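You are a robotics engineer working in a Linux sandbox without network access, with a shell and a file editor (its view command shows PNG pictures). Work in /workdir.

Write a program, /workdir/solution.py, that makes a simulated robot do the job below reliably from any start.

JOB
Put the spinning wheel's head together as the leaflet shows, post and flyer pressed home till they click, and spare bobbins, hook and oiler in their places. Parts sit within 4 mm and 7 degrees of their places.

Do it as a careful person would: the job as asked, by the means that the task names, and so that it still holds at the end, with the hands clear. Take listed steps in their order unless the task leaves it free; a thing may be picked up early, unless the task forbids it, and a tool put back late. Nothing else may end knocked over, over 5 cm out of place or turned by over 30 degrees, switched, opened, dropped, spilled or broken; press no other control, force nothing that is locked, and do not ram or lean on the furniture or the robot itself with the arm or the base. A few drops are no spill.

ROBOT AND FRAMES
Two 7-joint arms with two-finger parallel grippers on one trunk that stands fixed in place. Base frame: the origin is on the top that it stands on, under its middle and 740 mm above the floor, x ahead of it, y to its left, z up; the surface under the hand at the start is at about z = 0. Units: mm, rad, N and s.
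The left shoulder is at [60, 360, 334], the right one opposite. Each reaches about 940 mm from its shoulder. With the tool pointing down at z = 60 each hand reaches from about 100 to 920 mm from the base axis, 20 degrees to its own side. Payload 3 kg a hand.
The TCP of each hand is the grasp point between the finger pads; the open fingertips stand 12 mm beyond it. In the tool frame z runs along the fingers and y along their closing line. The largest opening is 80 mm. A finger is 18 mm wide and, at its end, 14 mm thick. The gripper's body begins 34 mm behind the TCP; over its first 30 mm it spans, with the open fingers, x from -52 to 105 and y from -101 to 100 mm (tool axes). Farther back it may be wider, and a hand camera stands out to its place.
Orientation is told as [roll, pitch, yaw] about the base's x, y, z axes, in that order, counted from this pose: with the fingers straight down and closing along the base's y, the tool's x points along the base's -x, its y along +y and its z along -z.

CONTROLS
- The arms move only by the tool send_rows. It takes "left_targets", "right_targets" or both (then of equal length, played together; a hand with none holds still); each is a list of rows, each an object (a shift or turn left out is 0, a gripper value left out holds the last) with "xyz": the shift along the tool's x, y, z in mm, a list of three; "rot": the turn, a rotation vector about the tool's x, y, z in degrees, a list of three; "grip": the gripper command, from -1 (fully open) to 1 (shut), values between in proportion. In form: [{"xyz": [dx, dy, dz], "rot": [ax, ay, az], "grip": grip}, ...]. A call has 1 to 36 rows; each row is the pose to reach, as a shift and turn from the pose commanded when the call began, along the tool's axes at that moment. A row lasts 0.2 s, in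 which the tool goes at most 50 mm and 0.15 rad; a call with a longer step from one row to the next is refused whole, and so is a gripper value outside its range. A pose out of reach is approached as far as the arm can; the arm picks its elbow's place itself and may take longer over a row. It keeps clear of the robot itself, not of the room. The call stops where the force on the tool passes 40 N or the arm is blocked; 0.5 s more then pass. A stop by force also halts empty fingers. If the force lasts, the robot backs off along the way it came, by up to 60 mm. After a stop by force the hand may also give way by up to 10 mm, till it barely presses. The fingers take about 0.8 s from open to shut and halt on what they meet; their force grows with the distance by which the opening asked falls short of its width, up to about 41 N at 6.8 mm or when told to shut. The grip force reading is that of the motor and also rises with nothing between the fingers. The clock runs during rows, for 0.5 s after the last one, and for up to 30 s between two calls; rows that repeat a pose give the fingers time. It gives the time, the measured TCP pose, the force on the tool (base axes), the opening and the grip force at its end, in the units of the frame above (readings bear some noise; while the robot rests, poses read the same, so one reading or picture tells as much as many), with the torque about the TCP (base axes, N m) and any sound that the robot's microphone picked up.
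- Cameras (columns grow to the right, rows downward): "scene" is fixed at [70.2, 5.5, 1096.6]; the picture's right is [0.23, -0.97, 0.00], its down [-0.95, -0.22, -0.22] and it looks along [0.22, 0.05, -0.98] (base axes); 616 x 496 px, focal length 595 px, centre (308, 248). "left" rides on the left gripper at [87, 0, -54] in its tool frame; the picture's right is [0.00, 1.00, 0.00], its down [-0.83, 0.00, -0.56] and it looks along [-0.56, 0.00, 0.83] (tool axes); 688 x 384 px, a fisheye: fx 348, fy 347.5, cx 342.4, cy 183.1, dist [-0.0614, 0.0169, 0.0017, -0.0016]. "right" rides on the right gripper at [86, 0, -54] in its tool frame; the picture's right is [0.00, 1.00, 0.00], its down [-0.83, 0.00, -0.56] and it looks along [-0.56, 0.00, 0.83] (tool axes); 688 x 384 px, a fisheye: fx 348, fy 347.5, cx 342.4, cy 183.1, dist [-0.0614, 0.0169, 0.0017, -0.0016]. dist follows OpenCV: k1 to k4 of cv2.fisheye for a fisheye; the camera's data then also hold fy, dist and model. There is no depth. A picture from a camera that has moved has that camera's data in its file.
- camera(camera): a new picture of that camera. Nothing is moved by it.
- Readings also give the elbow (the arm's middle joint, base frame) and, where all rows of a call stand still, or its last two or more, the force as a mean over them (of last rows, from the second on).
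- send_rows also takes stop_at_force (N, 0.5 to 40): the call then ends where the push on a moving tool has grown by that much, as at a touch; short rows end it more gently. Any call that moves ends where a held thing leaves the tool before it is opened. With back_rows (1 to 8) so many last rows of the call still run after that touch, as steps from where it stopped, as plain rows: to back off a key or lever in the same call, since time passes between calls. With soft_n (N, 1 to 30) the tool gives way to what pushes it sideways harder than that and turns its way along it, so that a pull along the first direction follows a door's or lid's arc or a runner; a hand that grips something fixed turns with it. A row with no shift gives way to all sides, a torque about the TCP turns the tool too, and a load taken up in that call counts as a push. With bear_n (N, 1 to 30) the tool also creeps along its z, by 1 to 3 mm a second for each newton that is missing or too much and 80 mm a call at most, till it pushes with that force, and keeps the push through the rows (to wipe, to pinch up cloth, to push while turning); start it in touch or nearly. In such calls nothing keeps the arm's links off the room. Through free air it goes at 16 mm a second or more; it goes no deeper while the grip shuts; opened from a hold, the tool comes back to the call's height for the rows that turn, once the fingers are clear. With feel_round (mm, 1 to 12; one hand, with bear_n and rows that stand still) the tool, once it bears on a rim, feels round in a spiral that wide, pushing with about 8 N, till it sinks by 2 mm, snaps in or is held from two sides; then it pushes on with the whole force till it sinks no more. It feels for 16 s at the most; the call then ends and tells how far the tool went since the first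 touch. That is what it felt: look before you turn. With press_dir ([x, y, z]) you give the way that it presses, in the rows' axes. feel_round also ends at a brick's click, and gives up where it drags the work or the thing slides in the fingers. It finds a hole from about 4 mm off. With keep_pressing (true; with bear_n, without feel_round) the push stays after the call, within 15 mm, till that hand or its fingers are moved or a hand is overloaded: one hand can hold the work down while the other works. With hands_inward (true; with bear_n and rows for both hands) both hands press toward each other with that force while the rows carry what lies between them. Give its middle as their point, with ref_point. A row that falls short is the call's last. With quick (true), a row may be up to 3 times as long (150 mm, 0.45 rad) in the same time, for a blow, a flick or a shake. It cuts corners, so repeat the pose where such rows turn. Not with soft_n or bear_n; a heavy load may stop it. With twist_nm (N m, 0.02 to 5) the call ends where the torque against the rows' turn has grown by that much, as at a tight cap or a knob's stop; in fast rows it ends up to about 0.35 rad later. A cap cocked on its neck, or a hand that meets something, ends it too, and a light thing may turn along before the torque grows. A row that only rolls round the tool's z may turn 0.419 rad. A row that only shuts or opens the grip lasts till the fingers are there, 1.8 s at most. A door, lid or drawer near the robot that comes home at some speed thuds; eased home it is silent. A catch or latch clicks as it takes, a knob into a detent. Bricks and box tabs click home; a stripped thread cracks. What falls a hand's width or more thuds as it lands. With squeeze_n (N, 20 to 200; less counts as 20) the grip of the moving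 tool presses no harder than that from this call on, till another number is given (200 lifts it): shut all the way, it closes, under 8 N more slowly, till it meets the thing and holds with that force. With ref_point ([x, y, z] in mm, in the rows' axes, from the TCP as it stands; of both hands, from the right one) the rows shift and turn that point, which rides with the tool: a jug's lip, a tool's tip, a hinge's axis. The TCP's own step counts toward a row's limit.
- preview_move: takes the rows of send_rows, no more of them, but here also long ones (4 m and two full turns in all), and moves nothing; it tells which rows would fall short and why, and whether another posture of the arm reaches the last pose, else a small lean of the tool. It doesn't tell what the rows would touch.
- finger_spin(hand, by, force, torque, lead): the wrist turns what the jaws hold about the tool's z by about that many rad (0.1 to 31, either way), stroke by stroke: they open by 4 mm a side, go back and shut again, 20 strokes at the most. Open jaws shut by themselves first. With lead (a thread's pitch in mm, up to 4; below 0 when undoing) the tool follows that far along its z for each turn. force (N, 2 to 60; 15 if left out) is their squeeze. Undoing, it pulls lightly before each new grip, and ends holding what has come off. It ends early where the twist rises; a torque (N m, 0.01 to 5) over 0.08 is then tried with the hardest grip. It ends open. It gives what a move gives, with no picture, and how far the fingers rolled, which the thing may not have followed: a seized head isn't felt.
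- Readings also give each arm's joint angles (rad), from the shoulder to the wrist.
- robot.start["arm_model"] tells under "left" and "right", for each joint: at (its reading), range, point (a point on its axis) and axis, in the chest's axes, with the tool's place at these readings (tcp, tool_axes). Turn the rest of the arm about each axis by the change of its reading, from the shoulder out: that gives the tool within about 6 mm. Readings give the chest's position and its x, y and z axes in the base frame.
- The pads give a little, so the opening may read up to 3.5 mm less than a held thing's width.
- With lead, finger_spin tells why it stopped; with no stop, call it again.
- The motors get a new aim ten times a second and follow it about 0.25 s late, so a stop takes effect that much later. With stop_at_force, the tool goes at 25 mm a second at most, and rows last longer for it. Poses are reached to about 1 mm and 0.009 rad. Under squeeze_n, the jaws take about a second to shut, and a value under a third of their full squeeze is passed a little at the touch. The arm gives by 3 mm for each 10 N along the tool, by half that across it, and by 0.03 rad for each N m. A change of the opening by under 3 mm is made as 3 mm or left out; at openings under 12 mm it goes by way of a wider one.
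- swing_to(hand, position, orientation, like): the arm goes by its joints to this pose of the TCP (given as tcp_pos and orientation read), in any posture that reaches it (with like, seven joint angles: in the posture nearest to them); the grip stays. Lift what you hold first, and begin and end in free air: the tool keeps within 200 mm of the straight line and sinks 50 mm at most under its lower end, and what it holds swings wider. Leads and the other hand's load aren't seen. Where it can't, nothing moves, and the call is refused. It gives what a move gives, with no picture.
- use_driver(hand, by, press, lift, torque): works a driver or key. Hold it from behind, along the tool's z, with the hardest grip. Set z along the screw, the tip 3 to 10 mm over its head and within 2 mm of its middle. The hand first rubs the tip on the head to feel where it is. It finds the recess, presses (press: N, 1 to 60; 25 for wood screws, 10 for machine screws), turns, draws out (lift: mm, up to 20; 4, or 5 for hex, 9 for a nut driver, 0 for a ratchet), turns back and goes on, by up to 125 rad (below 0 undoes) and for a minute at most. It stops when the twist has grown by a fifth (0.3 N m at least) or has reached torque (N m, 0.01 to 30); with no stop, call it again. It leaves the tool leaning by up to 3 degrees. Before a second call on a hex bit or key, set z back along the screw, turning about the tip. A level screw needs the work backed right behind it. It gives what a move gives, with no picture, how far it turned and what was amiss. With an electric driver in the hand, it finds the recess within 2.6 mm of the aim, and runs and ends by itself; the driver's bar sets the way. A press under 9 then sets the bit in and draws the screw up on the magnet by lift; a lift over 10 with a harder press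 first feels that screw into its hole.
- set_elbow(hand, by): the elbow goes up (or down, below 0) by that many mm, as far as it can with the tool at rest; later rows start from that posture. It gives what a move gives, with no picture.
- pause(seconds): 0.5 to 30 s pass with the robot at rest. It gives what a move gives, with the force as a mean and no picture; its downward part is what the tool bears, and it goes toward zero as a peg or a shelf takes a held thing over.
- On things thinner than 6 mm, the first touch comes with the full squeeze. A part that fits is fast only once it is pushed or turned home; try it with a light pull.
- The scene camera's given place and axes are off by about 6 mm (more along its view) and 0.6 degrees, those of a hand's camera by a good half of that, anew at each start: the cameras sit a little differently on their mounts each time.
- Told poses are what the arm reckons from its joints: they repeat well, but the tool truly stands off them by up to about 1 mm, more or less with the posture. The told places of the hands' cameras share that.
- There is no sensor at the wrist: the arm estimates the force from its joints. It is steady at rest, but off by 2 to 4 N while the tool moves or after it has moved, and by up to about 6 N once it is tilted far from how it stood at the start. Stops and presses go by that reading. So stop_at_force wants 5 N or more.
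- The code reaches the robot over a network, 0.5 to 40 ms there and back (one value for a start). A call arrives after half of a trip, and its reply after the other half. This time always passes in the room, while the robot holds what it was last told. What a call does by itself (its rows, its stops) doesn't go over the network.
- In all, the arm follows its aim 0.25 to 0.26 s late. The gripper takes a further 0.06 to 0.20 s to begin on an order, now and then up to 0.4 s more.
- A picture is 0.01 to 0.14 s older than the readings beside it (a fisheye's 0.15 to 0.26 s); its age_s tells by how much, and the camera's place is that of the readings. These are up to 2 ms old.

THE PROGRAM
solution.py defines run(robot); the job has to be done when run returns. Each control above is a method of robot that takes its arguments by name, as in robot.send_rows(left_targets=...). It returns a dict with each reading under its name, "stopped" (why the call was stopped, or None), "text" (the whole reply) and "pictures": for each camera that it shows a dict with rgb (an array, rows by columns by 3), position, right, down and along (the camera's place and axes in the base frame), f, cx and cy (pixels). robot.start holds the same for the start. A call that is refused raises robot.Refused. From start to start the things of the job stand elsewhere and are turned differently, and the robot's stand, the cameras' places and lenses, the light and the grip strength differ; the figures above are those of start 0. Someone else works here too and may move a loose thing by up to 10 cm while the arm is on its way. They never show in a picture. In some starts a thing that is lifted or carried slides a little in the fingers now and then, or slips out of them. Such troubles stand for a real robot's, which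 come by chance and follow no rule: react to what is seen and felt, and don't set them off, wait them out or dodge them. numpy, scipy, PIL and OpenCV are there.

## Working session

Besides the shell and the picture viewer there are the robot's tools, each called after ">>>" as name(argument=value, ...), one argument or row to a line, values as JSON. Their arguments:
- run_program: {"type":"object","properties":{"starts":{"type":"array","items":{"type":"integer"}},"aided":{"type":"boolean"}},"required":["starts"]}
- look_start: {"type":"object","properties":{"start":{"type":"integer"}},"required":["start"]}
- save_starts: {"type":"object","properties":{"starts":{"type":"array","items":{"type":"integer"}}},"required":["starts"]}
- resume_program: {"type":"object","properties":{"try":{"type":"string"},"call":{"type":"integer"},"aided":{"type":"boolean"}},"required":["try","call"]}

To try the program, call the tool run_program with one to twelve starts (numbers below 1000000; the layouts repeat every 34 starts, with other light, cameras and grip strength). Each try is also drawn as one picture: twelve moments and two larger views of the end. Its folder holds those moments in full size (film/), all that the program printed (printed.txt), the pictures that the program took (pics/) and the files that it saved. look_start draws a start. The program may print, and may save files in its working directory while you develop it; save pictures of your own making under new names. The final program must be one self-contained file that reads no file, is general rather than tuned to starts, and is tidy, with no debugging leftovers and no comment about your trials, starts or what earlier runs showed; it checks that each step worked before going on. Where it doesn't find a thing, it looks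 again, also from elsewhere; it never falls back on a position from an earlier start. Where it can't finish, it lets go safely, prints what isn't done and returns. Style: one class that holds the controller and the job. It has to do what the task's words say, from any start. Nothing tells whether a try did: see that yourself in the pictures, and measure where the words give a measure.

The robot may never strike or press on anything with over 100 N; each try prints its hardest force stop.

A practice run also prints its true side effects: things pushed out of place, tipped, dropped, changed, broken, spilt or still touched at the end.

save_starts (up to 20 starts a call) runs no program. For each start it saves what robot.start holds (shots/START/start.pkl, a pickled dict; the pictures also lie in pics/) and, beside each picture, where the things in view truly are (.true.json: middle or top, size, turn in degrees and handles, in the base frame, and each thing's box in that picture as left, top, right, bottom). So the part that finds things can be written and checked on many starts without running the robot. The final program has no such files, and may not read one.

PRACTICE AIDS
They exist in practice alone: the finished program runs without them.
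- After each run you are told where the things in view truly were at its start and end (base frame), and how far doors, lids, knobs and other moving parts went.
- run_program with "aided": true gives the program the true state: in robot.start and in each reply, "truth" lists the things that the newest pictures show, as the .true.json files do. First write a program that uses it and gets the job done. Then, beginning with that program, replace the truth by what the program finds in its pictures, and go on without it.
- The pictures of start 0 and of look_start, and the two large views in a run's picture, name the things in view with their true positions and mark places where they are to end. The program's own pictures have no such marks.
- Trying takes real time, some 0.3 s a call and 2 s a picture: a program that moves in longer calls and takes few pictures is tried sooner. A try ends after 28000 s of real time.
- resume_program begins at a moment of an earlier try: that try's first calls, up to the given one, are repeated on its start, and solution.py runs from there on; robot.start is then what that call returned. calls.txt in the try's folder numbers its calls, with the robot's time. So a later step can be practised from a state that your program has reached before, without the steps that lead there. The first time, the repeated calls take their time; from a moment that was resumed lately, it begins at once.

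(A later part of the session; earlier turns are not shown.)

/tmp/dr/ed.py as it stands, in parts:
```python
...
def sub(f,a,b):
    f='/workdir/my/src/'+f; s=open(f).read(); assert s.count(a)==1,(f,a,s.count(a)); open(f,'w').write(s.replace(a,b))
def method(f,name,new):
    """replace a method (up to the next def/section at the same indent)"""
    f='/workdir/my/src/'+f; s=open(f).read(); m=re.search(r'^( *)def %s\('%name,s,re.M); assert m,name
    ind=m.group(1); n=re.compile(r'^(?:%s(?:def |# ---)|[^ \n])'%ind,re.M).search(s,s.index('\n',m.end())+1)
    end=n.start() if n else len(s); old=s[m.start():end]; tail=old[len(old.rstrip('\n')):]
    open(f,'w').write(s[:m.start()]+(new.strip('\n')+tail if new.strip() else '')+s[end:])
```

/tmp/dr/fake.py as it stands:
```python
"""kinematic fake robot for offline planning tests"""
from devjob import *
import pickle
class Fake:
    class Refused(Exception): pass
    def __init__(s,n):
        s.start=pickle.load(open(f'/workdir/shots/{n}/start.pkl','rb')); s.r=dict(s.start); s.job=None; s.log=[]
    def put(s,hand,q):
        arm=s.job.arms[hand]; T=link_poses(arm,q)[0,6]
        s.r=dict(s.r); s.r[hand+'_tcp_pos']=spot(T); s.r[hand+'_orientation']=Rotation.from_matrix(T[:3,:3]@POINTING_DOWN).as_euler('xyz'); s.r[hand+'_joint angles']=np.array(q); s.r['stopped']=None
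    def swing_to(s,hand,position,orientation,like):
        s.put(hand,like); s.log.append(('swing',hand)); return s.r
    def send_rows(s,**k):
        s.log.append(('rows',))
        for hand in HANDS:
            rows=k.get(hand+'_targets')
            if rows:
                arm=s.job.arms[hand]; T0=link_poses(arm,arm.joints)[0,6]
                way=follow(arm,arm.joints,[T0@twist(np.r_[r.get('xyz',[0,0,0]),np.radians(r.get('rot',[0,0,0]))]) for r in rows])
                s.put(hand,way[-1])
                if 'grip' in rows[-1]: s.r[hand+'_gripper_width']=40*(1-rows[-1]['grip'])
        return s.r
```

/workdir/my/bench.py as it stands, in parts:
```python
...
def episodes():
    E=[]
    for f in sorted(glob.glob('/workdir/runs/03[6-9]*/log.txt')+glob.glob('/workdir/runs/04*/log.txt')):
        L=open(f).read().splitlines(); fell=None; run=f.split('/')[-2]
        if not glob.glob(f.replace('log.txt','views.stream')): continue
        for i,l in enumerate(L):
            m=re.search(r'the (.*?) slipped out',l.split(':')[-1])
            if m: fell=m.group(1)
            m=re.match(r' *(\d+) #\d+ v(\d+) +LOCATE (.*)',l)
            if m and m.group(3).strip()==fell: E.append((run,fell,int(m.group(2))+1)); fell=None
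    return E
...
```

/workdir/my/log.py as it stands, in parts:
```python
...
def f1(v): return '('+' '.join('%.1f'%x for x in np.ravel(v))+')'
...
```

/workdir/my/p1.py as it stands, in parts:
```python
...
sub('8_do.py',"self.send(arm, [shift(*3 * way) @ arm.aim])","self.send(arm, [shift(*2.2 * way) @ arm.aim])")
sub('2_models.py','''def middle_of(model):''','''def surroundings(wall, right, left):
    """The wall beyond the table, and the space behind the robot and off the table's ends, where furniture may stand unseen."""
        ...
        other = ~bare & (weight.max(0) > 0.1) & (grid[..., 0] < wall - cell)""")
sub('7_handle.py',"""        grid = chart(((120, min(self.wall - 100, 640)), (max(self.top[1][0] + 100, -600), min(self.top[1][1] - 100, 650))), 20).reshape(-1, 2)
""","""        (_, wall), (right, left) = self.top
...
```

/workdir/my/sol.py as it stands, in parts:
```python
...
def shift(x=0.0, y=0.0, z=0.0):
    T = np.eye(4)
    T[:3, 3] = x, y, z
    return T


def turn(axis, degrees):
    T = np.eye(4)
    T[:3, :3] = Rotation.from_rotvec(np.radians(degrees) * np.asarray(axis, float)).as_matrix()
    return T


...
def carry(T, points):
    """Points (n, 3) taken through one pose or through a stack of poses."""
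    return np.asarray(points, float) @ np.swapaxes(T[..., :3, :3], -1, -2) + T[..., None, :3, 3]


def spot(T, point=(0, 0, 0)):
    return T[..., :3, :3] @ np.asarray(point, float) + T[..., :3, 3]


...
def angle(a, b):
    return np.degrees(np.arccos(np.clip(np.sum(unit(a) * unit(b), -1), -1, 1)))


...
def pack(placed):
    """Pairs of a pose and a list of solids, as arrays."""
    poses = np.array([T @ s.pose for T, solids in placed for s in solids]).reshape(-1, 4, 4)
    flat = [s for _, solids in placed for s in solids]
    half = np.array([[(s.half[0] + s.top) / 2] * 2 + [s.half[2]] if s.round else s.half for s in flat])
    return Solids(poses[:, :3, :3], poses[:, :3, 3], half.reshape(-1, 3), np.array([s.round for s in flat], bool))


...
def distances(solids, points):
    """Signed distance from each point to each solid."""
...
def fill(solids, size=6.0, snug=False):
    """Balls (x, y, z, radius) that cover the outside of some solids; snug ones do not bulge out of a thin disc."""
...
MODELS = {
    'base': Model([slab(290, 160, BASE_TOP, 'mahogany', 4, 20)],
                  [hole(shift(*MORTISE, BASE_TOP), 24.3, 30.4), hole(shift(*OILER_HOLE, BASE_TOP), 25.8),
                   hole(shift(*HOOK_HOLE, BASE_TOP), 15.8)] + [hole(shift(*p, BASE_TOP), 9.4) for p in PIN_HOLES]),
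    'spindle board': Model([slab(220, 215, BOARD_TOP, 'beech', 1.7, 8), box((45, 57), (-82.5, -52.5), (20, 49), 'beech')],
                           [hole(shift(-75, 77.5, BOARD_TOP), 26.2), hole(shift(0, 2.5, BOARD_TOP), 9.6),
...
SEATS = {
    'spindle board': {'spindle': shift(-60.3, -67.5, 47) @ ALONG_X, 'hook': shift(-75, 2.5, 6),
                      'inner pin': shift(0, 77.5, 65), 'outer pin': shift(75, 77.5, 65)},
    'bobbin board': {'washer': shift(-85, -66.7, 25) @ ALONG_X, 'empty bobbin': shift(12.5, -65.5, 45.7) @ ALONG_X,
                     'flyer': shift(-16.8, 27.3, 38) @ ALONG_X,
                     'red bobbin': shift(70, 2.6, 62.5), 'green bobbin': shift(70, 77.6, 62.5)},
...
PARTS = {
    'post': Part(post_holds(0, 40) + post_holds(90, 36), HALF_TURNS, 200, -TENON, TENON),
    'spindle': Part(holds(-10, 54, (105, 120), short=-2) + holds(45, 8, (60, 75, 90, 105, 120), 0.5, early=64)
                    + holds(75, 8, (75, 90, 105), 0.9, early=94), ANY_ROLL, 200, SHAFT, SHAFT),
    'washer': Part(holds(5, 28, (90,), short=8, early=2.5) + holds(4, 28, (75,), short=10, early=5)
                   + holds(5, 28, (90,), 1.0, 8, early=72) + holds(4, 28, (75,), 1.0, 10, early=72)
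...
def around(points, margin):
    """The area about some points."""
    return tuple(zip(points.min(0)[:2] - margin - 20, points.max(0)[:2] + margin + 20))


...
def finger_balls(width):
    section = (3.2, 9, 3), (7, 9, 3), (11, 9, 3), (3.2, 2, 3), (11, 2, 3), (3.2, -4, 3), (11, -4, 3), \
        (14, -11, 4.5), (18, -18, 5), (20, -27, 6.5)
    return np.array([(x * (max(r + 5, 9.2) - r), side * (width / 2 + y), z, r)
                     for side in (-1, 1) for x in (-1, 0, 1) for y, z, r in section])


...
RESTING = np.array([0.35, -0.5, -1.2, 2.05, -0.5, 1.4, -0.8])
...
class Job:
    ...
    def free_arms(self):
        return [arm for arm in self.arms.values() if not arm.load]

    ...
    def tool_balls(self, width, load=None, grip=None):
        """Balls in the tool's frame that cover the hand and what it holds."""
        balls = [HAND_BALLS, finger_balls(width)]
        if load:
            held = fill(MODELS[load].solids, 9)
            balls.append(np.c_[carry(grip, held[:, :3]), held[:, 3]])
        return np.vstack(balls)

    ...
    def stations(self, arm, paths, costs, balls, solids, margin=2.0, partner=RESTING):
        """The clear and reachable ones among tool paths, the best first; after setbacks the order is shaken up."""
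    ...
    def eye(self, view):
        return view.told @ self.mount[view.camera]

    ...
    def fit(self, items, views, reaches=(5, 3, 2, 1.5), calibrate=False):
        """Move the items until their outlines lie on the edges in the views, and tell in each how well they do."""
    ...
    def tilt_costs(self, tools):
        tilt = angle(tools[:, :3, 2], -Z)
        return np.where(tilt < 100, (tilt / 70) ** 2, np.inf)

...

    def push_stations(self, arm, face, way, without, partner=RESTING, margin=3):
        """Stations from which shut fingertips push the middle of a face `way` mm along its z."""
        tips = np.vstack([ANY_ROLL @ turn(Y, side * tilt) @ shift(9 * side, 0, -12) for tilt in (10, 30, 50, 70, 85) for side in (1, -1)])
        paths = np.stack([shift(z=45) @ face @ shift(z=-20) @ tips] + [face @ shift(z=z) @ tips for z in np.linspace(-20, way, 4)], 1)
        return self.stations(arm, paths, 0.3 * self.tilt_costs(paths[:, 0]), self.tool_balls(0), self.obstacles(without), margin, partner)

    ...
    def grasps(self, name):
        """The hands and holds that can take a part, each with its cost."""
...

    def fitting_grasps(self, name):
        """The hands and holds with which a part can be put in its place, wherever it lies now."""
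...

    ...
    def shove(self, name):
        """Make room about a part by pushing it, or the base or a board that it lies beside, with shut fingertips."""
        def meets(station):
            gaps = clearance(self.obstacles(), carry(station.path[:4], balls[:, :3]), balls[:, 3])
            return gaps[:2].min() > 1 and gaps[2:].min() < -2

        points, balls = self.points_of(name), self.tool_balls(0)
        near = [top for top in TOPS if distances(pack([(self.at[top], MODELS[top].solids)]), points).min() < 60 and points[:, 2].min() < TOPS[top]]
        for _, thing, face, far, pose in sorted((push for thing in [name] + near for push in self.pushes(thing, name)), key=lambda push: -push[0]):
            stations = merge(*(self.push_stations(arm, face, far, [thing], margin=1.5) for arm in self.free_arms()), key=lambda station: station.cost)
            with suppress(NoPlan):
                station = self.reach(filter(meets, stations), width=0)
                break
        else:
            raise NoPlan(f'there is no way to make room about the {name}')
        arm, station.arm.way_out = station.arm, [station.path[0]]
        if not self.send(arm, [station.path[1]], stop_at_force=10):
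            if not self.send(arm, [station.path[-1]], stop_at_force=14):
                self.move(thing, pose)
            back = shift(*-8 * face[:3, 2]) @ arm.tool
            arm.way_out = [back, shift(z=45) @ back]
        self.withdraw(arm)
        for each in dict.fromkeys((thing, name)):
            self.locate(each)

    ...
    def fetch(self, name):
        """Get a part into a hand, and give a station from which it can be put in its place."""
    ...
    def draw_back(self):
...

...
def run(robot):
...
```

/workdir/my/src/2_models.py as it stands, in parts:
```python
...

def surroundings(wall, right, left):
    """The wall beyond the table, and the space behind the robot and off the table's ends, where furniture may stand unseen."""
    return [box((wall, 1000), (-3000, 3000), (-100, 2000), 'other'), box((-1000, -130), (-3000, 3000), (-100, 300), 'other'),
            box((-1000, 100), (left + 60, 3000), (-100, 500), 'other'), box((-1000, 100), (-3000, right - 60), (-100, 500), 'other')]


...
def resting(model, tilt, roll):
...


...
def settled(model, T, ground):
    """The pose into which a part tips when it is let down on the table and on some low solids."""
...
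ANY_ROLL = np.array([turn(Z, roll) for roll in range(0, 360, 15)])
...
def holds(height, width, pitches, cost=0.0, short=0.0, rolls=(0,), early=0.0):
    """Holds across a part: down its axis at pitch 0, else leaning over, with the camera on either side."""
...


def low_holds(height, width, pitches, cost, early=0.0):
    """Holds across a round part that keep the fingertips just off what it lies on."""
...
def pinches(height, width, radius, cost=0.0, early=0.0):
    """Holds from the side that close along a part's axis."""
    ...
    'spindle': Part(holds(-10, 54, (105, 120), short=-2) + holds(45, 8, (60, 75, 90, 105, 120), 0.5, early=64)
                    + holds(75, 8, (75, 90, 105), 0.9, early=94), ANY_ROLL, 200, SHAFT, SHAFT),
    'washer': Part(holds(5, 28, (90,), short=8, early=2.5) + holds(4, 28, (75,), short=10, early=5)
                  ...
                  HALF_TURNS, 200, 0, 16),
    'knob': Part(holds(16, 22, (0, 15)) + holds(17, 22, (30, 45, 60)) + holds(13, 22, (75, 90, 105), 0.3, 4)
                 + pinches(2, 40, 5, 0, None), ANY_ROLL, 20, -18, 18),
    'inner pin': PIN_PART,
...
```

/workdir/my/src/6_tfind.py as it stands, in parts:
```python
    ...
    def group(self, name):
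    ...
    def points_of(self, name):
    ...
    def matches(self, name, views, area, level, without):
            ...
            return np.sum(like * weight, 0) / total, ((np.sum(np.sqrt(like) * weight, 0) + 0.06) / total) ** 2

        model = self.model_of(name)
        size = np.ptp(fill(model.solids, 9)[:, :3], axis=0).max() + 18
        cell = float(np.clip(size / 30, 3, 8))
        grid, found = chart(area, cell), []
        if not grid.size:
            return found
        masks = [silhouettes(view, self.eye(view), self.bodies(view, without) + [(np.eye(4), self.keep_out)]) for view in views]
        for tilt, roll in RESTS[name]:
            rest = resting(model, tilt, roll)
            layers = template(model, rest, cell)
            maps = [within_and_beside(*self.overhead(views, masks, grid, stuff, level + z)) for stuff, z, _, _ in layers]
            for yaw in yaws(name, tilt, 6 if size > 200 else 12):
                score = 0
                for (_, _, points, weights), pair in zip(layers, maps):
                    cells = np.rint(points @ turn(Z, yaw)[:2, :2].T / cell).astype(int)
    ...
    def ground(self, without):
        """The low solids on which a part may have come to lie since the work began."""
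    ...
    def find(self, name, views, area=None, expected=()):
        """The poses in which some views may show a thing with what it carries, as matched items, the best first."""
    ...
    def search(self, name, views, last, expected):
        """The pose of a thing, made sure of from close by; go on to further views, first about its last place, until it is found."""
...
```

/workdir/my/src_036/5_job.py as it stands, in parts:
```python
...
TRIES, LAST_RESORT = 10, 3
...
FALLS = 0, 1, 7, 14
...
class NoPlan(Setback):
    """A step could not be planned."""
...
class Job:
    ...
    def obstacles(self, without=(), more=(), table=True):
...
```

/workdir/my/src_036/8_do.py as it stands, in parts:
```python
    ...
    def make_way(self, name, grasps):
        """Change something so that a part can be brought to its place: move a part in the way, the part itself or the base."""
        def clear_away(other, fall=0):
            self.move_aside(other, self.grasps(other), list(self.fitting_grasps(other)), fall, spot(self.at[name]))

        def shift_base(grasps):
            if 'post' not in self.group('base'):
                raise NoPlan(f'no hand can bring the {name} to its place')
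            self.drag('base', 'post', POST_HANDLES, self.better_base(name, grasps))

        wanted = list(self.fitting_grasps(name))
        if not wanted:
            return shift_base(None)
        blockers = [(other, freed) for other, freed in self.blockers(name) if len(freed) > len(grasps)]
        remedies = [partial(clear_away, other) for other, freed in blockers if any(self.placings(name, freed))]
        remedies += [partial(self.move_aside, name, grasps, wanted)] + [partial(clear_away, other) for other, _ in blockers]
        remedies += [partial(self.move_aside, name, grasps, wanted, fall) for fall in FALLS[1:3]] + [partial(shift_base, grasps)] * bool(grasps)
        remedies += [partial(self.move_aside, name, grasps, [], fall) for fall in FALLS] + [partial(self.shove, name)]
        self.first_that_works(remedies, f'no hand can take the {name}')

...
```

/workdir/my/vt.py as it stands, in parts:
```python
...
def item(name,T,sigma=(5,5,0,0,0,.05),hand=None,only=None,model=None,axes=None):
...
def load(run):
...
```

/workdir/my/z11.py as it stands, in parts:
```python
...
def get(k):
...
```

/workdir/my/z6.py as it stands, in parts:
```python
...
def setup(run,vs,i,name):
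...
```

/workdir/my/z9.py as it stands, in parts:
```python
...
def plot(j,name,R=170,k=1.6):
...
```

```bash
cd /workdir/my; export OMP_NUM_THREADS=1 OPENBLAS_NUM_THREADS=1; cat > /tmp/e.py <<'Q'
import sys; sys.path.insert(0,'/workdir/my')
from ed import *
method('6_tfind.py','grounded','''
    def grounded(self, name, item):
        """The pose of a match; one that has sunk into what it lies on, or floats a little above it, is made to rest there."""
        seats = [spot(self.at[board] @ seats[name]) for board, seats in SEATS.items() if name in seats]
        if not item.raised or any(np.linalg.norm(spot(item.pose) - seat) < 7 for seat in seats):
            return item.pose
        rested, points = copy(item), fill(item.model.solids, 9)[:, :3]
        rested.pose, rested.sigma = settled(item.model, item.pose, self.ground([name])), item.sigma * (0.5, 0.5, 0, 0, 0, 0.5)
        self.fit([rested], item.views, (5, 3, 2, 1.8))
        rise = np.abs(carry(rested.pose, points) - carry(item.pose, points))[:, 2].max()
        return rested.pose if rise < 11 and rested.support > 0.75 * item.support else item.pose
''')
Q
python3 /tmp/e.py; ./build.sh
cat > b6.py <<'Q'
"""replay whole searches offline on the recorded close views: last find of each episode"""
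from bench import *
a,b=map(int,sys.argv[1].split('/')); k=0
for f in sorted(glob.glob('/workdir/runs/03[6-9]*/log.txt')):
    L=open(f).read().splitlines(); run=f.split('/')[-2]; vs=None
    for i,l in enumerate(L):
        m=re.match(r' *\d+ #\d+ v(\d+) +find (\D+) (\d+) (0\.\d+) raised \((.*?)\)',l)
        if m and ' find ' not in L[i+1] and int(m.group(3))<4 and (len(sys.argv)<3 or re.search(sys.argv[2],run+m.group(2))):
            k+=1
            if k%b!=a: continue
            vs=vs or load(run); n,name,c=int(m.group(1)),m.group(2),int(m.group(3)); t=time.time()
            prior=vs[n].at.get(name); j=setup(run,vs,n,name)
            if prior is None: continue
            r=j.find(name,vs[n-c+1:n+1],around(carry(prior,fill(MODELS[name].solids,30)[:,:3]),30),[(prior,True)])
            def show(T):
                p=spot(T,(0,0,MID.get(name,0))); C=[t for v in vs[n-3:n+1] for t in v.truth if t['name']==TRUE[name]]
                if not C: return '?'
                t=min(C[::-1],key=lambda t:np.linalg.norm(p-t['centre'])); return f1(p-t['centre'])+' t%.0f/%d'%(angle(T[:3,2],Z),t['tilt'])
            print(run[9:],name,n,m.group(4),*(['-> %.2f'%r[0].rating,show(r[0].pose),'=>',show(j.grounded(name,r[0]))] if r else []),'%.0fs'%(time.time()-t),flush=True)
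Q
(timeout 550 python3 b6.py 0/2 > b0.txt 2>&1 & timeout 550 python3 b6.py 1/2 > b1.txt 2>&1; wait); cat b0.txt b1.txt | sort -k2,2 -k1,1
```

```text
                             ~^^^^^
                             ~^^^^^
  File "/workdir/my/b6.py", line 8, in <module>
  File "/workdir/my/b6.py", line 8, in <module>
Traceback (most recent call last):
Traceback (most recent call last):
261 empty bobbin 51 0.36 -> 0.41 (-0.9 -0.4 0.3) t90/90 => (-0.9 -0.4 0.3) t90/90 11s
275 empty bobbin 53 0.36 -> 0.40 (0.2 -1.0 -0.2) t90/90 => (0.2 -1.0 -0.2) t90/90 8s
275 flyer 68 0.36 -> 0.36 (-0.6 1.8 -0.4) t91/90 => (-0.6 1.8 -0.4) t91/90 18s
275 green bobbin 108 0.31 -> 0.31 (-0.4 1.3 0.1) t0/0 => (-0.4 1.3 0.1) t0/0 9s
275 hook 119 0.48 -> 0.48 (-0.9 -0.9 -2.6) t1/0 => (-0.9 -0.9 -2.6) t1/0 1s
272 inner pin 83 0.38 -> 0.37 (-0.6 -0.6 -1.7) t89/90 => (-0.6 -0.5 -0.1) t90/90 4s
272 inner pin 86 0.56 -> 0.52 (-2.6 1.7 -7.0) t90/90 => (-1.2 1.9 -0.1) t90/90 3s
272 inner pin 91 0.44 -> 0.44 (-1.7 1.0 -4.9) t92/90 => (-1.0 0.3 0.0) t90/90 3s
272 inner pin 97 0.33 -> 0.44 (1.7 -2.9 -4.6) t92/90 => (1.8 -3.2 -0.0) t90/90 4s
275 knob 81 0.40 -> 0.40 (-0.7 0.9 -0.5) t0/0 => (-0.6 1.0 -0.0) t0/0 3s
IndexError: list index out of range
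IndexError: list index out of range
    if m and ' find ' not in L[i+1] and int(m.group(3))<4 and (len(sys.argv)<3 or re.search(sys.argv[2],run+m.group(2))):
    if m and ' find ' not in L[i+1] and int(m.group(3))<4 and (len(sys.argv)<3 or re.search(sys.argv[2],run+m.group(2))):
261 outer pin 94 0.22 -> 0.22 (32.7 -147.8 -45.3) t90/0 => (32.7 -147.8 -45.3) t90/0 7s
275 outer pin 96 0.33 -> 0.33 (-1.6 1.4 -1.6) t2/0 => (-1.6 1.4 -1.6) t2/0 4s
272 post 21 0.47 -> 0.44 (-0.4 -1.1 -1.6) t88/90 => (-0.5 -1.3 0.0) t90/90 9s
267 spindle 25 0.31 -> 0.31 (1.4 -0.6 0.2) t90/90 => (1.4 -0.6 0.2) t90/90 20s
275 spindle 28 0.33 -> 0.33 (-0.8 1.5 -0.6) t90/90 => (-0.8 1.5 -0.6) t90/90 20s
272 washer 41 0.50 -> 0.52 (1.1 0.0 -0.3) t1/180 => (1.0 0.1 -0.5) t0/180 1s
272 washer 46 0.52 -> 0.54 (1.2 0.3 -0.2) t1/180 => (1.3 0.3 -0.4) t0/180 1s
278 washer 52 0.35 -> 0.28 (80.6 -59.0 22.0) t87/180 => (80.6 -59.0 22.0) t87/180 5s
278 washer 84 0.24 -> 0.19 (127.1 442.5 9.1) t105/180 => (127.1 442.5 9.1) t105/180 7s
```

```bash
cd /workdir/my; export OMP_NUM_THREADS=1 OPENBLAS_NUM_THREADS=1; sed -i 's/L=open(f).read().splitlines(); run/L=open(f).read().splitlines()+[""]; run/' b6.py; cat > /tmp/e.py <<'Q'
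import sys; sys.path.insert(0,'/workdir/my')
from ed import *
sub('2_models.py',"""                 + pinches(2, 40, 5, 0, None), ANY_ROLL""","""                 + pinches(2, 40, 5, 0, None) + holds(10, 22, (132, 140), 1, 7, early=None), ANY_ROLL""")
sub('2_models.py',"""holds(75, 8, (75, 90, 105), 0.9, early=94), ANY_ROLL""","""holds(75, 8, (75, 90, 105), 0.9, early=94) + low_holds(45, 8, (90,), 2, 64) + low_holds(75, 8, (90,), 2, 94)
                    + holds(20, 8, (75, 90), 2, 4, early=None) + holds(-12, 54, (90, 135, 150), 2, 4, early=None), ANY_ROLL""")
sub('2_models.py','''def surroundings(''','''def drawn_in(fences):
    """Fences without their margin."""
    return [s._replace(half=s.half - 14) for s in fences]


def surroundings(''')
sub('6_tfind.py','''[(np.eye(4), self.keep_out)]) for view in views]''','''[(np.eye(4), drawn_in(self.fences))]) for view in views]''')
Q
grep -n keep_out src/*.py; cat z9.py; cat z10.py
```

```text
src/5_job.py:48:        self.keep_out = []
src/5_job.py:124:        return pack([(np.eye(4), STAND + [TABLE_TOP] * table + self.room + self.keep_out), *things, *more])
src/6_tfind.py:47:        masks = [silhouettes(view, self.eye(view), self.bodies(view, without) + [(np.eye(4), self.keep_out)]) for view in views]
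src/6_tfind.py:214:        cell, self.keep_out = 10, []
src/6_tfind.py:235:                self.keep_out += easel(frame(ends.mean(0), Z, (1, -slope, 0)), np.linalg.norm(ends[1] - ends[0]) + 3 * cell)
src/6_tfind.py:241:            self.keep_out.append(slab(length + 70, width + 70, 105, 'other', at=shift(*middle) @ turn(Z, yaw)))
src/6_tfind.py:266:        self.keep_out = [box((0, 800), (-2000, 2000), (0, 170), 'other'), box((470, 800), (-2000, 2000), (0, 280), 'other')]
src/6_tfind.py:267:        views, unknown = [], self.keep_out
src/6_tfind.py:269:            self.keep_out = unknown
src/6_tfind.py:271:            self.keep_out = []
from z8 import *
def plot(j,name,R=170,k=1.6):
    c=spot(j.at[name]); S=int(2*R*k); im=np.full((S,S,3),230,np.uint8)
    L=[(np.eye(4),s,'x') for s in STAND+j.keep_out]+[(T,s,n) for n,T in j.at.items() for s in MODELS[n].solids]
    for T,s,n in sorted(L,key=lambda l:spot(l[0]@l[1].pose)[2]):
        ring=np.vstack([p for p,_ in perimeter(s.half,s.round,0,s.half[:2].max()/4)]); P=carry(T@s.pose,np.vstack([ring+z*s.half[2]*Z for z in(-1,1)]))
        h=cv2.convexHull((np.c_[c[1]-P[:,1],c[0]-P[:,0]]*k+S/2).astype(np.int32)); g=int(min(P[:,2].max(),200))
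        cv2.fillConvexPoly(im,h,(0,0,255) if n==name else (200-g,200-g//2,200-g)); cv2.polylines(im,[h],True,(0,0,0))
    return im
if __name__=='__main__':
    ims=[]
    for seed in map(int,sys.argv[1].split(',')):
        j,n,name=case(seed); ims.append(plot(j,name))
        for i in range(int(sys.argv[2])):
            print(seed,'room %.1f'%j.finger_room(name),len(j.grasps(name)),f1(spot(j.at[name])))
            try: j.shove(name)
            except Setback as e: print(e)
        ims.append(plot(j,name))
    cv2.imwrite('v.png',np.vstack([np.hstack(ims[0::2]),np.hstack(ims[1::2])]))
from z6 import *
import glob
# tint of the washer in all dev runs where it lies flat or stands
for run in sorted(glob.glob('../runs/036*')):
    run=run.split('/')[-1]; vs=load(run); out={}
    for i,v in enumerate(vs):
        c=[t for t in v.truth if t['name']==TRUE['washer']]
        if not c or i<14 or c[0]['tilt']%180>3 and c[0]['tilt']%180<177: continue
        eye=v.told@v.mount[v.camera]; P=np.array(c[0]['centre'])+2.5*Z+9.5*ANY_ROLL[::2,:3,0]
        px=project(v,carry(inverse(eye),P)); d=np.linalg.norm(spot(eye)-P[0])
        if in_picture(v,px).all() and d<400 and len(out)<7: out[i]=(np.median(sample(v.tint,px),0)-v.table_tint[v.camera]).round(2).tolist(),np.median(sample(v.image,px),0).astype(int).tolist(),int(d)
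    print(run,*['\n   %d %s'%(k,[np.round(a,2).tolist() for a in o]) for k,o in out.items()])
```

```bash
cd /workdir/my; export OMP_NUM_THREADS=1 OPENBLAS_NUM_THREADS=1; python3 - <<'Q'
s=open('/tmp/e.py').read().replace('self.fences','self.keep_out')+'''
sub('5_job.py',"""    def obstacles(self, without=(), more=(), table=True):
""","""    def obstacles(self, without=(), more=(), table=True, margin=True):
        fences = self.keep_out if margin and not self.cramped else drawn_in(self.keep_out)
""")
sub('5_job.py','self.room + self.keep_out), *things','self.room + fences), *things')
sub('5_job.py',"""        self.keep_out = []
""","""        self.keep_out = []
        self.cramped = False
""")
sub('6_tfind.py',"""        ground, known, kept = self.ground(group if name in PARTS else self.at), self.obstacles(group if name in PARTS else self.at), []
""","""        ignored = group if name in PARTS else self.at
        ground, known, kept = self.ground(ignored), self.obstacles(ignored, margin=False), []
""")
sub('8_do.py',"""        wanted = list(self.fitting_grasps(name))
        if not wanted:""","""        def give_up_margin():
            if self.cramped or distances(pack([(np.eye(4), self.keep_out)]), self.points_of(name)).min(initial=40) > 35:
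                raise NoPlan(f'the {name} is not at a fence')
            self.cramped = True

        wanted = list(self.fitting_grasps(name))
        if not wanted:""")
sub('8_do.py',"for fall in FALLS] + [partial(self.shove, name)]","for fall in FALLS] + [give_up_margin, partial(self.shove, name)]")
sub('8_do.py',"""        for self.setbacks in range(TRIES):
""","""        self.cramped = False
        for self.setbacks in range(TRIES):
""")
'''
exec(s)
Q
./build.sh; python3 z6.py 036_start267 knob "89;90;91;89,90"; python3 z6.py 036_start267 "empty bobbin" "52;53;52,53;52,53,54"; cat z8.py
```

```text
89 ['0.24 s0.39 e4', '0.24 s0.38 e11', '0.22 s0.35 e20', '0.21 s0.29 e11', '0.18R s0.27 e326'] 9s
90 ['0.37 s0.53 e11', '0.31 s0.49 e12', '0.30 s0.57 e5', '0.26 s0.55 e13', '0.24 s0.40 e16'] 9s
91 ['0.40 s0.58 e3', '0.35 s0.56 e17', '0.25 s0.47 e13', '0.21 s0.36 e12', '0.19 s0.47 e15'] 9s
89,90 ['0.33 s0.56 e1', '0.30 s0.54 e11', '0.30 s0.48 e14', '0.25 s0.45 e12', '0.25 s0.54 e14'] 12s
52 ['0.12R s0.18 e32', '0.15R s0.19 e21', '0.13R s0.21 e63'] 12s
53 ['0.22R s0.12 e2'] 9s
52,53 ['0.33R s0.25 e1'] 14s
52,53,54 [] 20s
"""random falls, dry: z8.py seed0 seed1"""
from dry import *
import dry; dry.V=len(sys.argv)>3
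class T(Dry):
    def ground(s): return pack([(s.at[t],MODELS[t].solids) for t in TOPS])
    def locate(s,name,views=()):
        if name in PARTS: s.at[name]=settled(MODELS[name],s.at[name],s.ground())
    def say(s,*a):
        super().say(*a) if dry.V else None
        if a[0] in('SHOVE','DRAG','SET_DOWN','TAKE'): s.ev.append(a[0][:2].lower()+(':'+a[1] if a[0]=='TAKE' and a[1]!=s.name else ''))
    def keep_state(s,*a,**k): pass
def case(seed):
    rng=np.random.default_rng(seed); n=int(rng.integers(34)); name=list(PARTS)[seed%12]
    j=T(n); j.ev=[]; j.name=name; j.skip_to(name); src=spot(j.at[name]); j.on.pop(name,None); j.forget(name); m=MODELS[name]; b=fill(m.solids,4)
    while True:
        u=rng.random(); p=src+(u>.5)*rng.random()*(spot(j.place_of(name))-src)+rng.normal(0,45,3)
        tilt,roll=RESTS[name][rng.integers(len(RESTS[name]))] if rng.random()<.3 else RESTS[name][-1]
        P=settled(m,shift(*p[:2])@turn(Z,rng.uniform(0,360))@resting(m,tilt,roll),j.ground())
        if clearance(j.obstacles(),carry(P[None],b[:,:3]),b[:,3])[0]>-1 and 20<p[0]: break
    j.at[name]=P; return j,n,name
if __name__=='__main__':
  for seed in range(int(sys.argv[1]),int(sys.argv[2])):
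    j,n,name=case(seed); P=j.at[name]; t=time.process_time(); r='FAIL'
    for j.setbacks in range(4):
        try: j.fetch(name); r='ok'; break
        except Setback as e: j.ev.append('!'+str(e)[:18]); j.draw_back()
    if r!='ok' or len(j.ev)>1: print(seed,n,name,f1(spot(P)),'tilt %d'%angle(P[:3,2],Z),r,*j.ev,'%.0fs'%(time.process_time()-t),flush=True)
```

```bash
cd /workdir/my; export OMP_NUM_THREADS=1 OPENBLAS_NUM_THREADS=1; sed -i '/def ground(s)/d; s/s\.ground())/s.ground([name]))/; s/j\.ground())/j.ground([name]))/' z8.py; grep -n 'def skip_to' -A12 dry.py; grep -n first_at dry.py
cat > b7.py <<'Q'
from z11 import *
for k in map(int,sys.argv[1].split(',')):
    j,name=get(k); j.at[name]=settled(MODELS[name],j.at[name],j.ground([name])) if 'pin' in name else j.at[name]
    P=j.at[name]; t=time.process_time(); r='FAIL'; G=j.grasps(name)
    print(k,name,f1(spot(P)),'tilt %d'%angle(P[:3,2],Z),'grasps',[(a.hand[0],[h.pose is x.pose for x in PARTS[name].holds].index(True)) for c,a,h in G],flush=True)
    for j.setbacks in range(3):
        try: j.fetch(name); r='ok'; break
        except Setback as e: j.ev.append('!'+str(e)[:18]); j.draw_back()
    print('   ',r,*j.ev,'%.0fs'%(time.process_time()-t),flush=True)
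Q
(timeout 500 python3 b7.py 0,1,2,3 > b0.txt 2>&1 & timeout 500 python3 b7.py 5,6,4 > b1.txt 2>&1; wait); cat b0.txt b1.txt
```

```text
17:    def skip_to(s,name):
18-        s.survey(); s.first_at=dict(s.at)
19-        for a in s.arms.values(): s.robot.r.put(a.hand,RESTING)
20-        s.note(s.robot.r.r)
21-        for n in list(PARTS)[:list(PARTS).index(name)]: s.on[n]='base',PLACES[n]
22-        s.move('base',s.at['base'])
23-    def take(s,arm,name,hold): s.w=hold.width-.5; super().take(arm,name,hold)
24-    def jaws(s,arm,width,**k): super().jaws(arm,s.w if 'squeeze_n' in k else width)
25-    def drag(s,name,handle,holds,pose): s.w=holds[0].width-.5; super().drag(name,handle,holds,pose)
26-    def press_home(s,*a): pass
27-    def gauge_spindle(s): s.spindle_in_doubt=False; s.say('>>>','gauge')
28-    def take_aim(s,arm): s.watch(arm); s.say('aim',s.other(arm).watching); return True
29-    def save(s): pass
18:        s.survey(); s.first_at=dict(s.at)
0 inner pin (305.2 278.9 34.0) tilt 90 grasps []
    FAIL sh !no hand can take t sh !no hand can take t sh !no hand can take t 59s
1 knob (379.4 256.1 22.0) tilt 180 grasps [('l', 18), ('l', 20), ('r', 20)]
    ok ta se ta se ta se ta se !there is no way to ta se ta 312s
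2 outer pin (41.9 -25.9 4.0) tilt 89 grasps []
    FAIL sh !no hand can take t sh !no hand can take t sh !no hand can take t 32s
3 inner pin (336.6 255.2 23.9) tilt 90 grasps [('l', 19), ('l', 20), ('l', 21), ('l', 22), ('l', 23), ('l', 24), ('l', 25), ('l', 26), ('r', 19), ('r', 20), ('r', 21), ('r', 22), ('r', 23), ('r', 24), ('r', 25), ('r', 26)]
    ok ta 5s
5 spindle (212.6 -246.9 28.9) tilt 72 grasps []
    ok sh ta se ta 45s
6 spindle (390.7 380.1 27.0) tilt 91 grasps [('l', 28), ('l', 29), ('r', 28), ('r', 29)]
    ok ta:knob se ta se ta 123s
4 red bobbin (133.3 -252.8 26.4) tilt 89 grasps []
    ok sh !no hand can take t sh sh !no hand can take t ta 22s
```

```bash
cd /workdir/my; export OMP_NUM_THREADS=1 OPENBLAS_NUM_THREADS=1; cat > b8.py <<'Q'
from z11 import *
j,name=get(1); ix=lambda G:[(a.hand[0],[h.pose is x.pose for x in PARTS[name].holds].index(True)) for c,a,h in G]
print(ix(j.fitting_grasps(name)))
for tilt,roll in RESTS[name]:
  for p in ((480,0),(250,0)):
    for yaw in (0,90,180,270)[:4 if tilt==90 else 1]:
        j.at[name]=shift(*p)@turn(Z,yaw)@resting(MODELS[name],tilt,roll); print(tilt,p,yaw,ix(j.grasps(name)))
j,n=get(0); j.at[n]=settled(MODELS[n],j.at[n],j.ground([n])); j2,n2=get(4); j1,n1=get(1); j5,n5=get(5)
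cv2.imwrite('v.png',np.hstack([plot(j,n,170,1.4),plot(j2,n2,170,1.4),plot(j1,n1,340,.7),plot(j5,n5,170,1.4)]))
Q
python3 b8.py
```

```text
[('l', 0), ('r', 0), ('l', 1), ('r', 1), ('l', 2), ('r', 2), ('l', 3), ('r', 3), ('l', 4), ('r', 4), ('l', 5), ('r', 5), ('l', 6), ('r', 6), ('l', 7), ('r', 7), ('l', 8), ('r', 8), ('l', 9), ('r', 9), ('l', 10), ('r', 10), ('l', 11), ('r', 11), ('l', 12), ('r', 12)]
0 (480, 0) 0 [('l', 2), ('l', 3), ('l', 4), ('l', 5), ('l', 6), ('l', 7), ('r', 2), ('r', 3), ('r', 4), ('r', 5), ('r', 6), ('r', 7)]
0 (250, 0) 0 []
180 (480, 0) 0 []
180 (250, 0) 0 []
90 (480, 0) 0 []
90 (480, 0) 90 []
90 (480, 0) 180 []
90 (480, 0) 270 []
90 (250, 0) 0 []
90 (250, 0) 90 []
90 (250, 0) 180 []
90 (250, 0) 270 []
```

View /workdir/my/v.png

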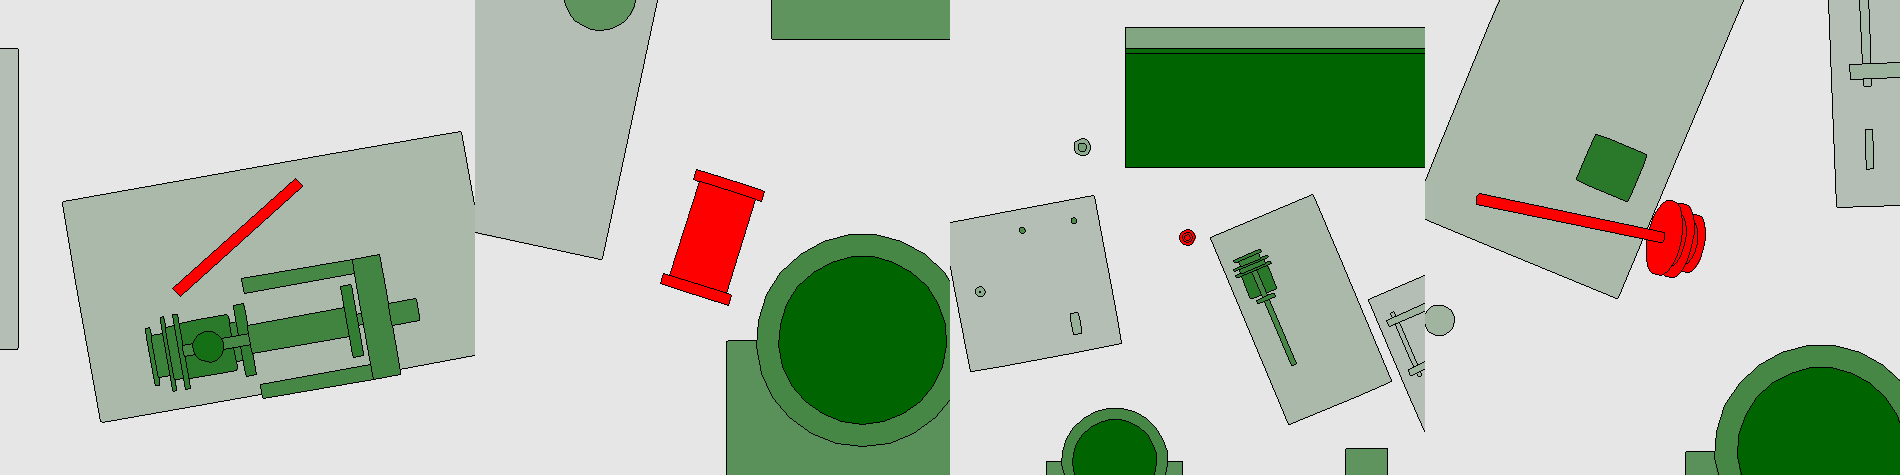

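```bash
cd /workdir/my; export OMP_NUM_THREADS=1 OPENBLAS_NUM_THREADS=1; cat > /tmp/e.py <<'Q'
import sys; sys.path.insert(0,'/workdir/my')
from ed import *
method('7_handle.py','push_stations','''
    def push_stations(self, arm, face, way, without, partner=RESTING, margin=3, spins=(0, 180)):
        """Stations from which shut fingertips, spun about their axis, push the middle of a face `way` mm along its z."""
        tips = np.vstack([ANY_ROLL @ turn(Y, tilt) @ turn(Z, spin) @ shift(*np.sign(spot(turn(Z, -spin), X).round(3))[:2] * (9, 14), -12)
                          for tilt in (10, 30, 50, 70, 85) for spin in spins])
        paths = np.stack([shift(z=45) @ face @ shift(z=-20) @ tips] + [face @ shift(z=z) @ tips for z in np.linspace(-20, way, 4)], 1)
        return self.stations(arm, paths, 0.3 * self.tilt_costs(paths[:, 0]), self.tool_balls(0), self.obstacles(without), margin, partner)
''')
sub('8_do.py','''self.push_stations(arm, face, far, [thing], margin=1.5) for arm in self.free_arms()), key=lambda station: station.cost)''','''self.push_stations(arm, face, far, [thing], margin=1.5, spins=range(0, 360, 45)) for arm in self.free_arms()),
                             key=lambda station: station.cost)''')
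sub('2_models.py','holds(13, 22, (75, 90, 105), 0.3, 4)\n','holds(13, 22, (75, 90, 105), 0.3, 4)\n                 + holds(12, 22, (45, 60), 0.8, 5.5)')
sub('2_models.py','5.5)                 + pinches(2','5.5) + pinches(2')
Q
python3 /tmp/e.py; ./build.sh; sed -i 's/((480,0),(250,0))/((560,500),(150,180))/' b8.py; python3 b8.py; python3 - <<'Q'
from sol import *
old=[turn(Y, side * 30) @ shift(9 * side, 0, -12) for side in (1,-1)]
new=[turn(Y, 30) @ turn(Z, spin) @ shift(*np.sign(spot(turn(Z, -spin), X).round(3))[:2] * (9, 14), -12) for spin in (0,180,90,45)]
np.set_printoptions(precision=2,suppress=True)
for T in old+new:
    b=finger_balls(0); c=carry(T,b[:,:3]); print(spot(T),T[:3,0],T[:3,2],'front %.1f'%(c[:,2]+b[:,3]).max())
Q
```

```text
[('l', 0), ('r', 0), ('l', 1), ('r', 1), ('l', 2), ('r', 2), ('l', 3), ('r', 3), ('l', 4), ('r', 4), ('l', 5), ('r', 5), ('l', 6), ('r', 6), ('l', 7), ('r', 7), ('l', 8), ('r', 8), ('l', 9), ('r', 9), ('l', 10), ('r', 10), ('l', 11), ('r', 11), ('l', 12), ('r', 12), ('l', 15), ('r', 15), ('l', 16), ('r', 16), ('l', 17), ('r', 17), ('l', 18), ('r', 18)]
0 (560, 500) 0 [('l', 0), ('l', 1), ('l', 2), ('l', 3), ('l', 4), ('l', 5), ('l', 6), ('l', 7), ('l', 15), ('l', 16), ('l', 17)]
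0 (150, 180) 0 [('l', 1), ('r', 0), ('r', 1), ('r', 2)]
180 (560, 500) 0 [('l', 22), ('l', 24)]
180 (150, 180) 0 []
90 (560, 500) 0 [('l', 9), ('l', 10), ('l', 11), ('l', 12), ('l', 13), ('l', 14), ('l', 19), ('l', 20)]
90 (560, 500) 90 [('l', 9), ('l', 10), ('l', 11), ('l', 12), ('l', 13), ('l', 14), ('l', 16), ('l', 17), ('l', 18), ('l', 19), ('l', 20)]
90 (560, 500) 180 [('l', 9), ('l', 10), ('l', 11), ('l', 12), ('l', 13), ('l', 14), ('l', 19), ('l', 20)]
90 (560, 500) 270 [('l', 9), ('l', 10), ('l', 11), ('l', 12), ('l', 13), ('l', 14), ('l', 19), ('l', 20), ('l', 21), ('l', 23)]
90 (150, 180) 0 [('l', 12), ('r', 11), ('r', 12), ('r', 19), ('r', 20)]
90 (150, 180) 90 [('l', 14), ('r', 11), ('r', 12), ('r', 13)]
90 (150, 180) 180 [('l', 19), ('l', 20), ('r', 19), ('r', 20)]
90 (150, 180) 270 [('l', 11), ('l', 12), ('r', 11), ('r', 12)]
[  1.79   0.   -14.89] [ 0.87  0.   -0.5 ] [0.5  0.   0.87] front -1.0
[ -1.79   0.   -14.89] [0.87 0.   0.5 ] [-0.5   0.    0.87] front -1.0
[  1.79   0.   -14.89] [ 0.87  0.   -0.5 ] [0.5  0.   0.87] front -1.0
[  1.79  -0.   -14.89] [-0.87  0.    0.5 ] [0.5  0.   0.87] front -1.0
[  6.12  -0.   -17.39] [ 0.  1. -0.] [0.5  0.   0.87] front -1.1
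[  8.08  -3.54 -18.52] [ 0.61  0.71 -0.35] [0.5  0.   0.87] front -1.6
```

```bash
cd /workdir/my; export OMP_NUM_THREADS=1 OPENBLAS_NUM_THREADS=1; cat > /tmp/e.py <<'Q'
import sys; sys.path.insert(0,'/workdir/my')
from ed import *
sub('2_models.py',' + holds(10, 22, (132, 140), 1, 7, early=None), ANY_ROLL','\n                 + holds(5.5, 22, (124,), 1, 7, early=None) + holds(10, 22, (140, 160), 1.5, 5, early=None), ANY_ROLL')
sub('8_do.py','for fall in FALLS[1:3]]','for fall in FALLS[1:]]')
Q
python3 /tmp/e.py; ./build.sh; (timeout 500 python3 b7.py 0,1,2 > b0.txt 2>&1 & timeout 500 python3 b7.py 5,6,4 > b1.txt 2>&1; wait); cat b0.txt b1.txt
```

```text
0 inner pin (305.2 278.9 34.0) tilt 90 grasps []
    ok sh ta 25s
1 knob (379.4 256.1 22.0) tilt 180 grasps [('l', 22), ('l', 24), ('l', 25), ('l', 26), ('r', 24), ('r', 25), ('r', 26)]
    ok ta se ta 54s
2 outer pin (41.9 -25.9 4.0) tilt 89 grasps []
    FAIL sh !no hand can take t sh !no hand can take t sh !no hand can take t 46s
5 spindle (212.6 -246.9 28.9) tilt 72 grasps []
    ok sh ta se ta 30s
6 spindle (390.7 380.1 27.0) tilt 91 grasps [('l', 28), ('l', 29), ('r', 28), ('r', 29)]
    ok ta:knob se ta se ta 125s
4 red bobbin (133.3 -252.8 26.4) tilt 89 grasps []
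    ok sh sh sh ta 29s
```

```bash
cd /workdir; awk '/DROP red/{p=1} p' runs/036_start290/log.txt | grep -v -E 'refit|in_place|SEE_TO| PUT|took|given up|LAY_ASIDE|DETOUR|state' | cut -c1-200 | head -48; awk '/SHOVE/{p=1} p' runs/036_start281/log.txt | grep -v -E 'refit|in_place|SEE_TO| PUT|took|given up|LAY_ASIDE|DETOUR|state' | cut -c1-200 | head -44
```

```text
 1161 #528 v102    DROP red bobbin (215.9 -179.5 180.5)
 1164 #530 v102   >>> Setback with the red bobbin: the red bobbin slipped out of the fingers.
 1164 #530 v102   SHED left
 1168 #534 v102   LOCATE red bobbin
 1174 #536 v103    find red bobbin 1 0.26  (132.6 -247.9 25.7) err(0.6 -1.9 -0.3) tilt 90 0.25 15s
 1197 #539 v104    find red bobbin 1 0.37  (131.9 -246.8 25.7) err(-0.1 -0.8 -0.3) tilt 90 0.33 0.32 5s
 1211 #544 v105    find red bobbin 2 0.42  (132.6 -247.3 25.7) err(0.6 -1.3 -0.3) tilt 90 0.40 0.40 3s
 1211 #544 v105   MAKE_WAY red bobbin
 1211 #544 v105    SHOVE red bobbin
 1211 #544 v105     reach failed 0 shove
 1211 #544 v105     reach failed 0 shove
 1211 #544 v105     reach failed 0 shove
 1211 #544 v105     reach failed 0 shove
 1211 #544 v105     reach failed 0 shove
 1211 #544 v105     reach failed 0 shove
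 1211 #544 v105     reach failed 0 shove
 1211 #544 v105     reach failed 0 shove
 1211 #544 v105     reach failed 0 shove
 1211 #544 v105     reach failed 0 shove
 1211 #544 v105     reach failed 0 shove
 1211 #544 v105     reach failed 0 shove
 1211 #544 v105     reach failed 0 shove
 1211 #544 v105     reach failed 0 shove
 1211 #544 v105     reach failed 0 shove
 1211 #544 v105     reach failed 0 shove
 1211 #544 v105     reach failed 0 shove
 1211 #544 v105     reach failed 0 shove
 1230 #548 v105        ! stopped in row 2 (left hand): the force on the tool changed by as much as w []  F (1.3 1.4 1.6) (0.6 1.0 1.6)
 1232 #549 v105     LOCATE red bobbin
 1235 #551 v106      find red bobbin 1 0.35 raised (131.2 -253.9 25.9) err(-0.8 -0.9 -0.1) tilt 90 0.25 0.24 17s
 1257 #553 v107      find red bobbin 1 0.48  (130.8 -253.1 25.7) err(-1.2 -0.1 -0.3) tilt 90 0.45 0.43 3s
 1257 #553 v107   MAKE_WAY red bobbin
 1257 #553 v107    SHOVE red bobbin
 1257 #553 v107     reach failed 0 shove
 1257 #553 v107     reach failed 0 shove
 1257 #553 v107     reach failed 0 shove
 1257 #553 v107     reach failed 0 shove
 1257 #553 v107     reach failed 0 shove
 1257 #553 v107     reach failed 0 shove
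 1257 #553 v107     reach failed 0 shove
 1257 #553 v107     reach failed 0 shove
 1257 #553 v107     reach failed 0 shove
 1257 #553 v107     reach failed 0 shove
 1257 #553 v107     reach failed 0 shove
 1257 #553 v107     reach failed 0 shove
 1257 #553 v107     reach failed 0 shove
 1257 #553 v107     reach failed 0 shove
 1257 #553 v107     reach failed 0 shove
  433 #161 v46    SHOVE spindle
  433 #161 v46     reach failed 0 shove
  433 #161 v46     reach failed 0 shove
  433 #161 v46     reach failed 0 shove
  433 #161 v46     reach failed 0 shove
  433 #161 v46     reach failed 0 shove
  433 #161 v46     reach failed 0 shove
  433 #161 v46     reach failed 0 shove
  433 #161 v46     reach failed 0 shove
  433 #161 v46     reach failed 0 shove
  433 #161 v46     reach failed 0 shove
  433 #161 v46     reach failed 0 shove
  433 #161 v46     reach failed 0 shove
  433 #161 v46     reach failed 0 shove
  433 #161 v46     reach failed 0 shove
  433 #161 v46     reach failed 0 shove
  433 #161 v46     reach failed 0 shove
  483 #170 v46     LOCATE spindle
  495 #176 v47      find spindle 1 0.17 raised (203.1 -250.7 29.6) err(-9.3 -5.0 -0.9) tilt 67 0.13 0.13 14s
  520 #181 v48      find spindle 2 0.24 raised (211.7 -246.9 29.4) err(0.8 -1.5 -1.1) tilt 67 0.28 0.12 20s
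  554 #187 v49      find spindle 1 0.28 raised (212.6 -246.7 28.9) err(1.0 -1.8 -0.1) tilt 67 0.25 0.12 6s
  566 #190 v50      find spindle 2 0.33 raised (211.9 -246.0 29.4) err(-0.2 -0.1 -1.9) tilt 67 0.25 0.16 12s
  566 #190 v50   MAKE_WAY spindle
  566 #190 v50    SHOVE spindle
  566 #190 v50     reach failed 0 shove
  566 #190 v50     reach failed 0 shove
  566 #190 v50     reach failed 0 shove
  566 #190 v50     reach failed 0 shove
  566 #190 v50     reach failed 0 shove
  605 #199 v50     LOCATE spindle
  622 #207 v51      find spindle 1 0.17  (195.1 -291.4 26.8) err(-42.7 -138.3 -20.8) tilt 81 0.12 12s
  640 #209 v52      find spindle 2 0.35 raised (206.0 -268.5 27.2) err(0.4 0.3 1.1) tilt 81 0.16 0.12 20s
  663 #211 v53      find spindle 1 0.33 raised (207.5 -271.2 27.5) err(1.2 -1.7 -1.0) tilt 81 0.22 0.20 0.13 7s
  675 #214 v54      find spindle 2 0.37 raised (208.3 -269.9 29.3) err(1.8 -0.3 -0.3) tilt 81 0.37 0.21 0.15 12s
  675 #214 v54   MAKE_WAY spindle
  675 #214 v54    SHOVE spindle
  675 #214 v54     reach failed 0 shove
  675 #214 v54     reach failed 0 shove
  675 #214 v54     reach failed 0 shove
  675 #214 v54     reach failed 0 shove
  713 #221 v54     LOCATE spindle
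  724 #226 v55      find spindle 1 0.34 raised (203.7 -288.6 28.8) err(0.8 -1.0 1.6) tilt 84 0.33 0.23 0.12 12s
  745 #229 v56      find spindle 1 0.30 raised (204.0 -288.8 28.4) err(0.9 -1.1 0.4) tilt 84 0.25 0.13 9s
  762 #233 v57      find spindle 2 0.34 raised (204.0 -289.0 28.4) err(0.8 -1.3 0.4) tilt 84 0.34 0.26 0.13 13s
```

```bash
cd /workdir/my; export OMP_NUM_THREADS=1 OPENBLAS_NUM_THREADS=1; (timeout 550 python3 dry.py 29,1,7 > b0.txt 2>&1 & timeout 550 python3 z8.py 300 336 > b1.txt 2>&1; wait); cut -c1-200 b0.txt | tail -20; cut -c1-200 b1.txt; python3 -m pyflakes final.py 2>&1 | head
```

```text
== 29
  97 318 >>> The head is put together.
    29 {'swing': 102, 'snap': 60, 'rows': 156} cpu 96
== 1
 150 319 >>> The head is put together.
    1 {'swing': 112, 'snap': 58, 'rows': 149} cpu 53
== 7
 281 349 >>> The head is put together.
    7 {'swing': 136, 'snap': 57, 'rows': 156} cpu 131
302 27 washer (225.0 -236.2 14.0) tilt 89 ok dr sh ta se ta se !there is no way to ta 118s
304 26 flyer (262.4 185.4 31.0) tilt 95 ok dr ta 6s
305 10 knob (363.5 313.4 31.0) tilt 89 ok ta:hook se ta 32s
311 11 hook (282.1 257.5 7.0) tilt 89 ok sh sh ta se ta 25s
312 0 post (303.5 549.5 18.0) tilt 89 ok ta se ta 23s
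316 0 flyer (297.6 -93.3 21.5) tilt 111 ok ta se ta 24s
325 0 spindle (259.6 386.2 45.5) tilt 106 ok ta:hook se ta se ta 67s
326 7 washer (231.7 -70.5 44.0) tilt 89 ok ta se ta 51s
329 23 knob (356.8 34.3 11.0) tilt 89 ok ta se ta 50s
334 21 oiler (257.8 520.3 12.0) tilt 89 ok ta se ta 9s
python3.13: No module named pyflakes
```

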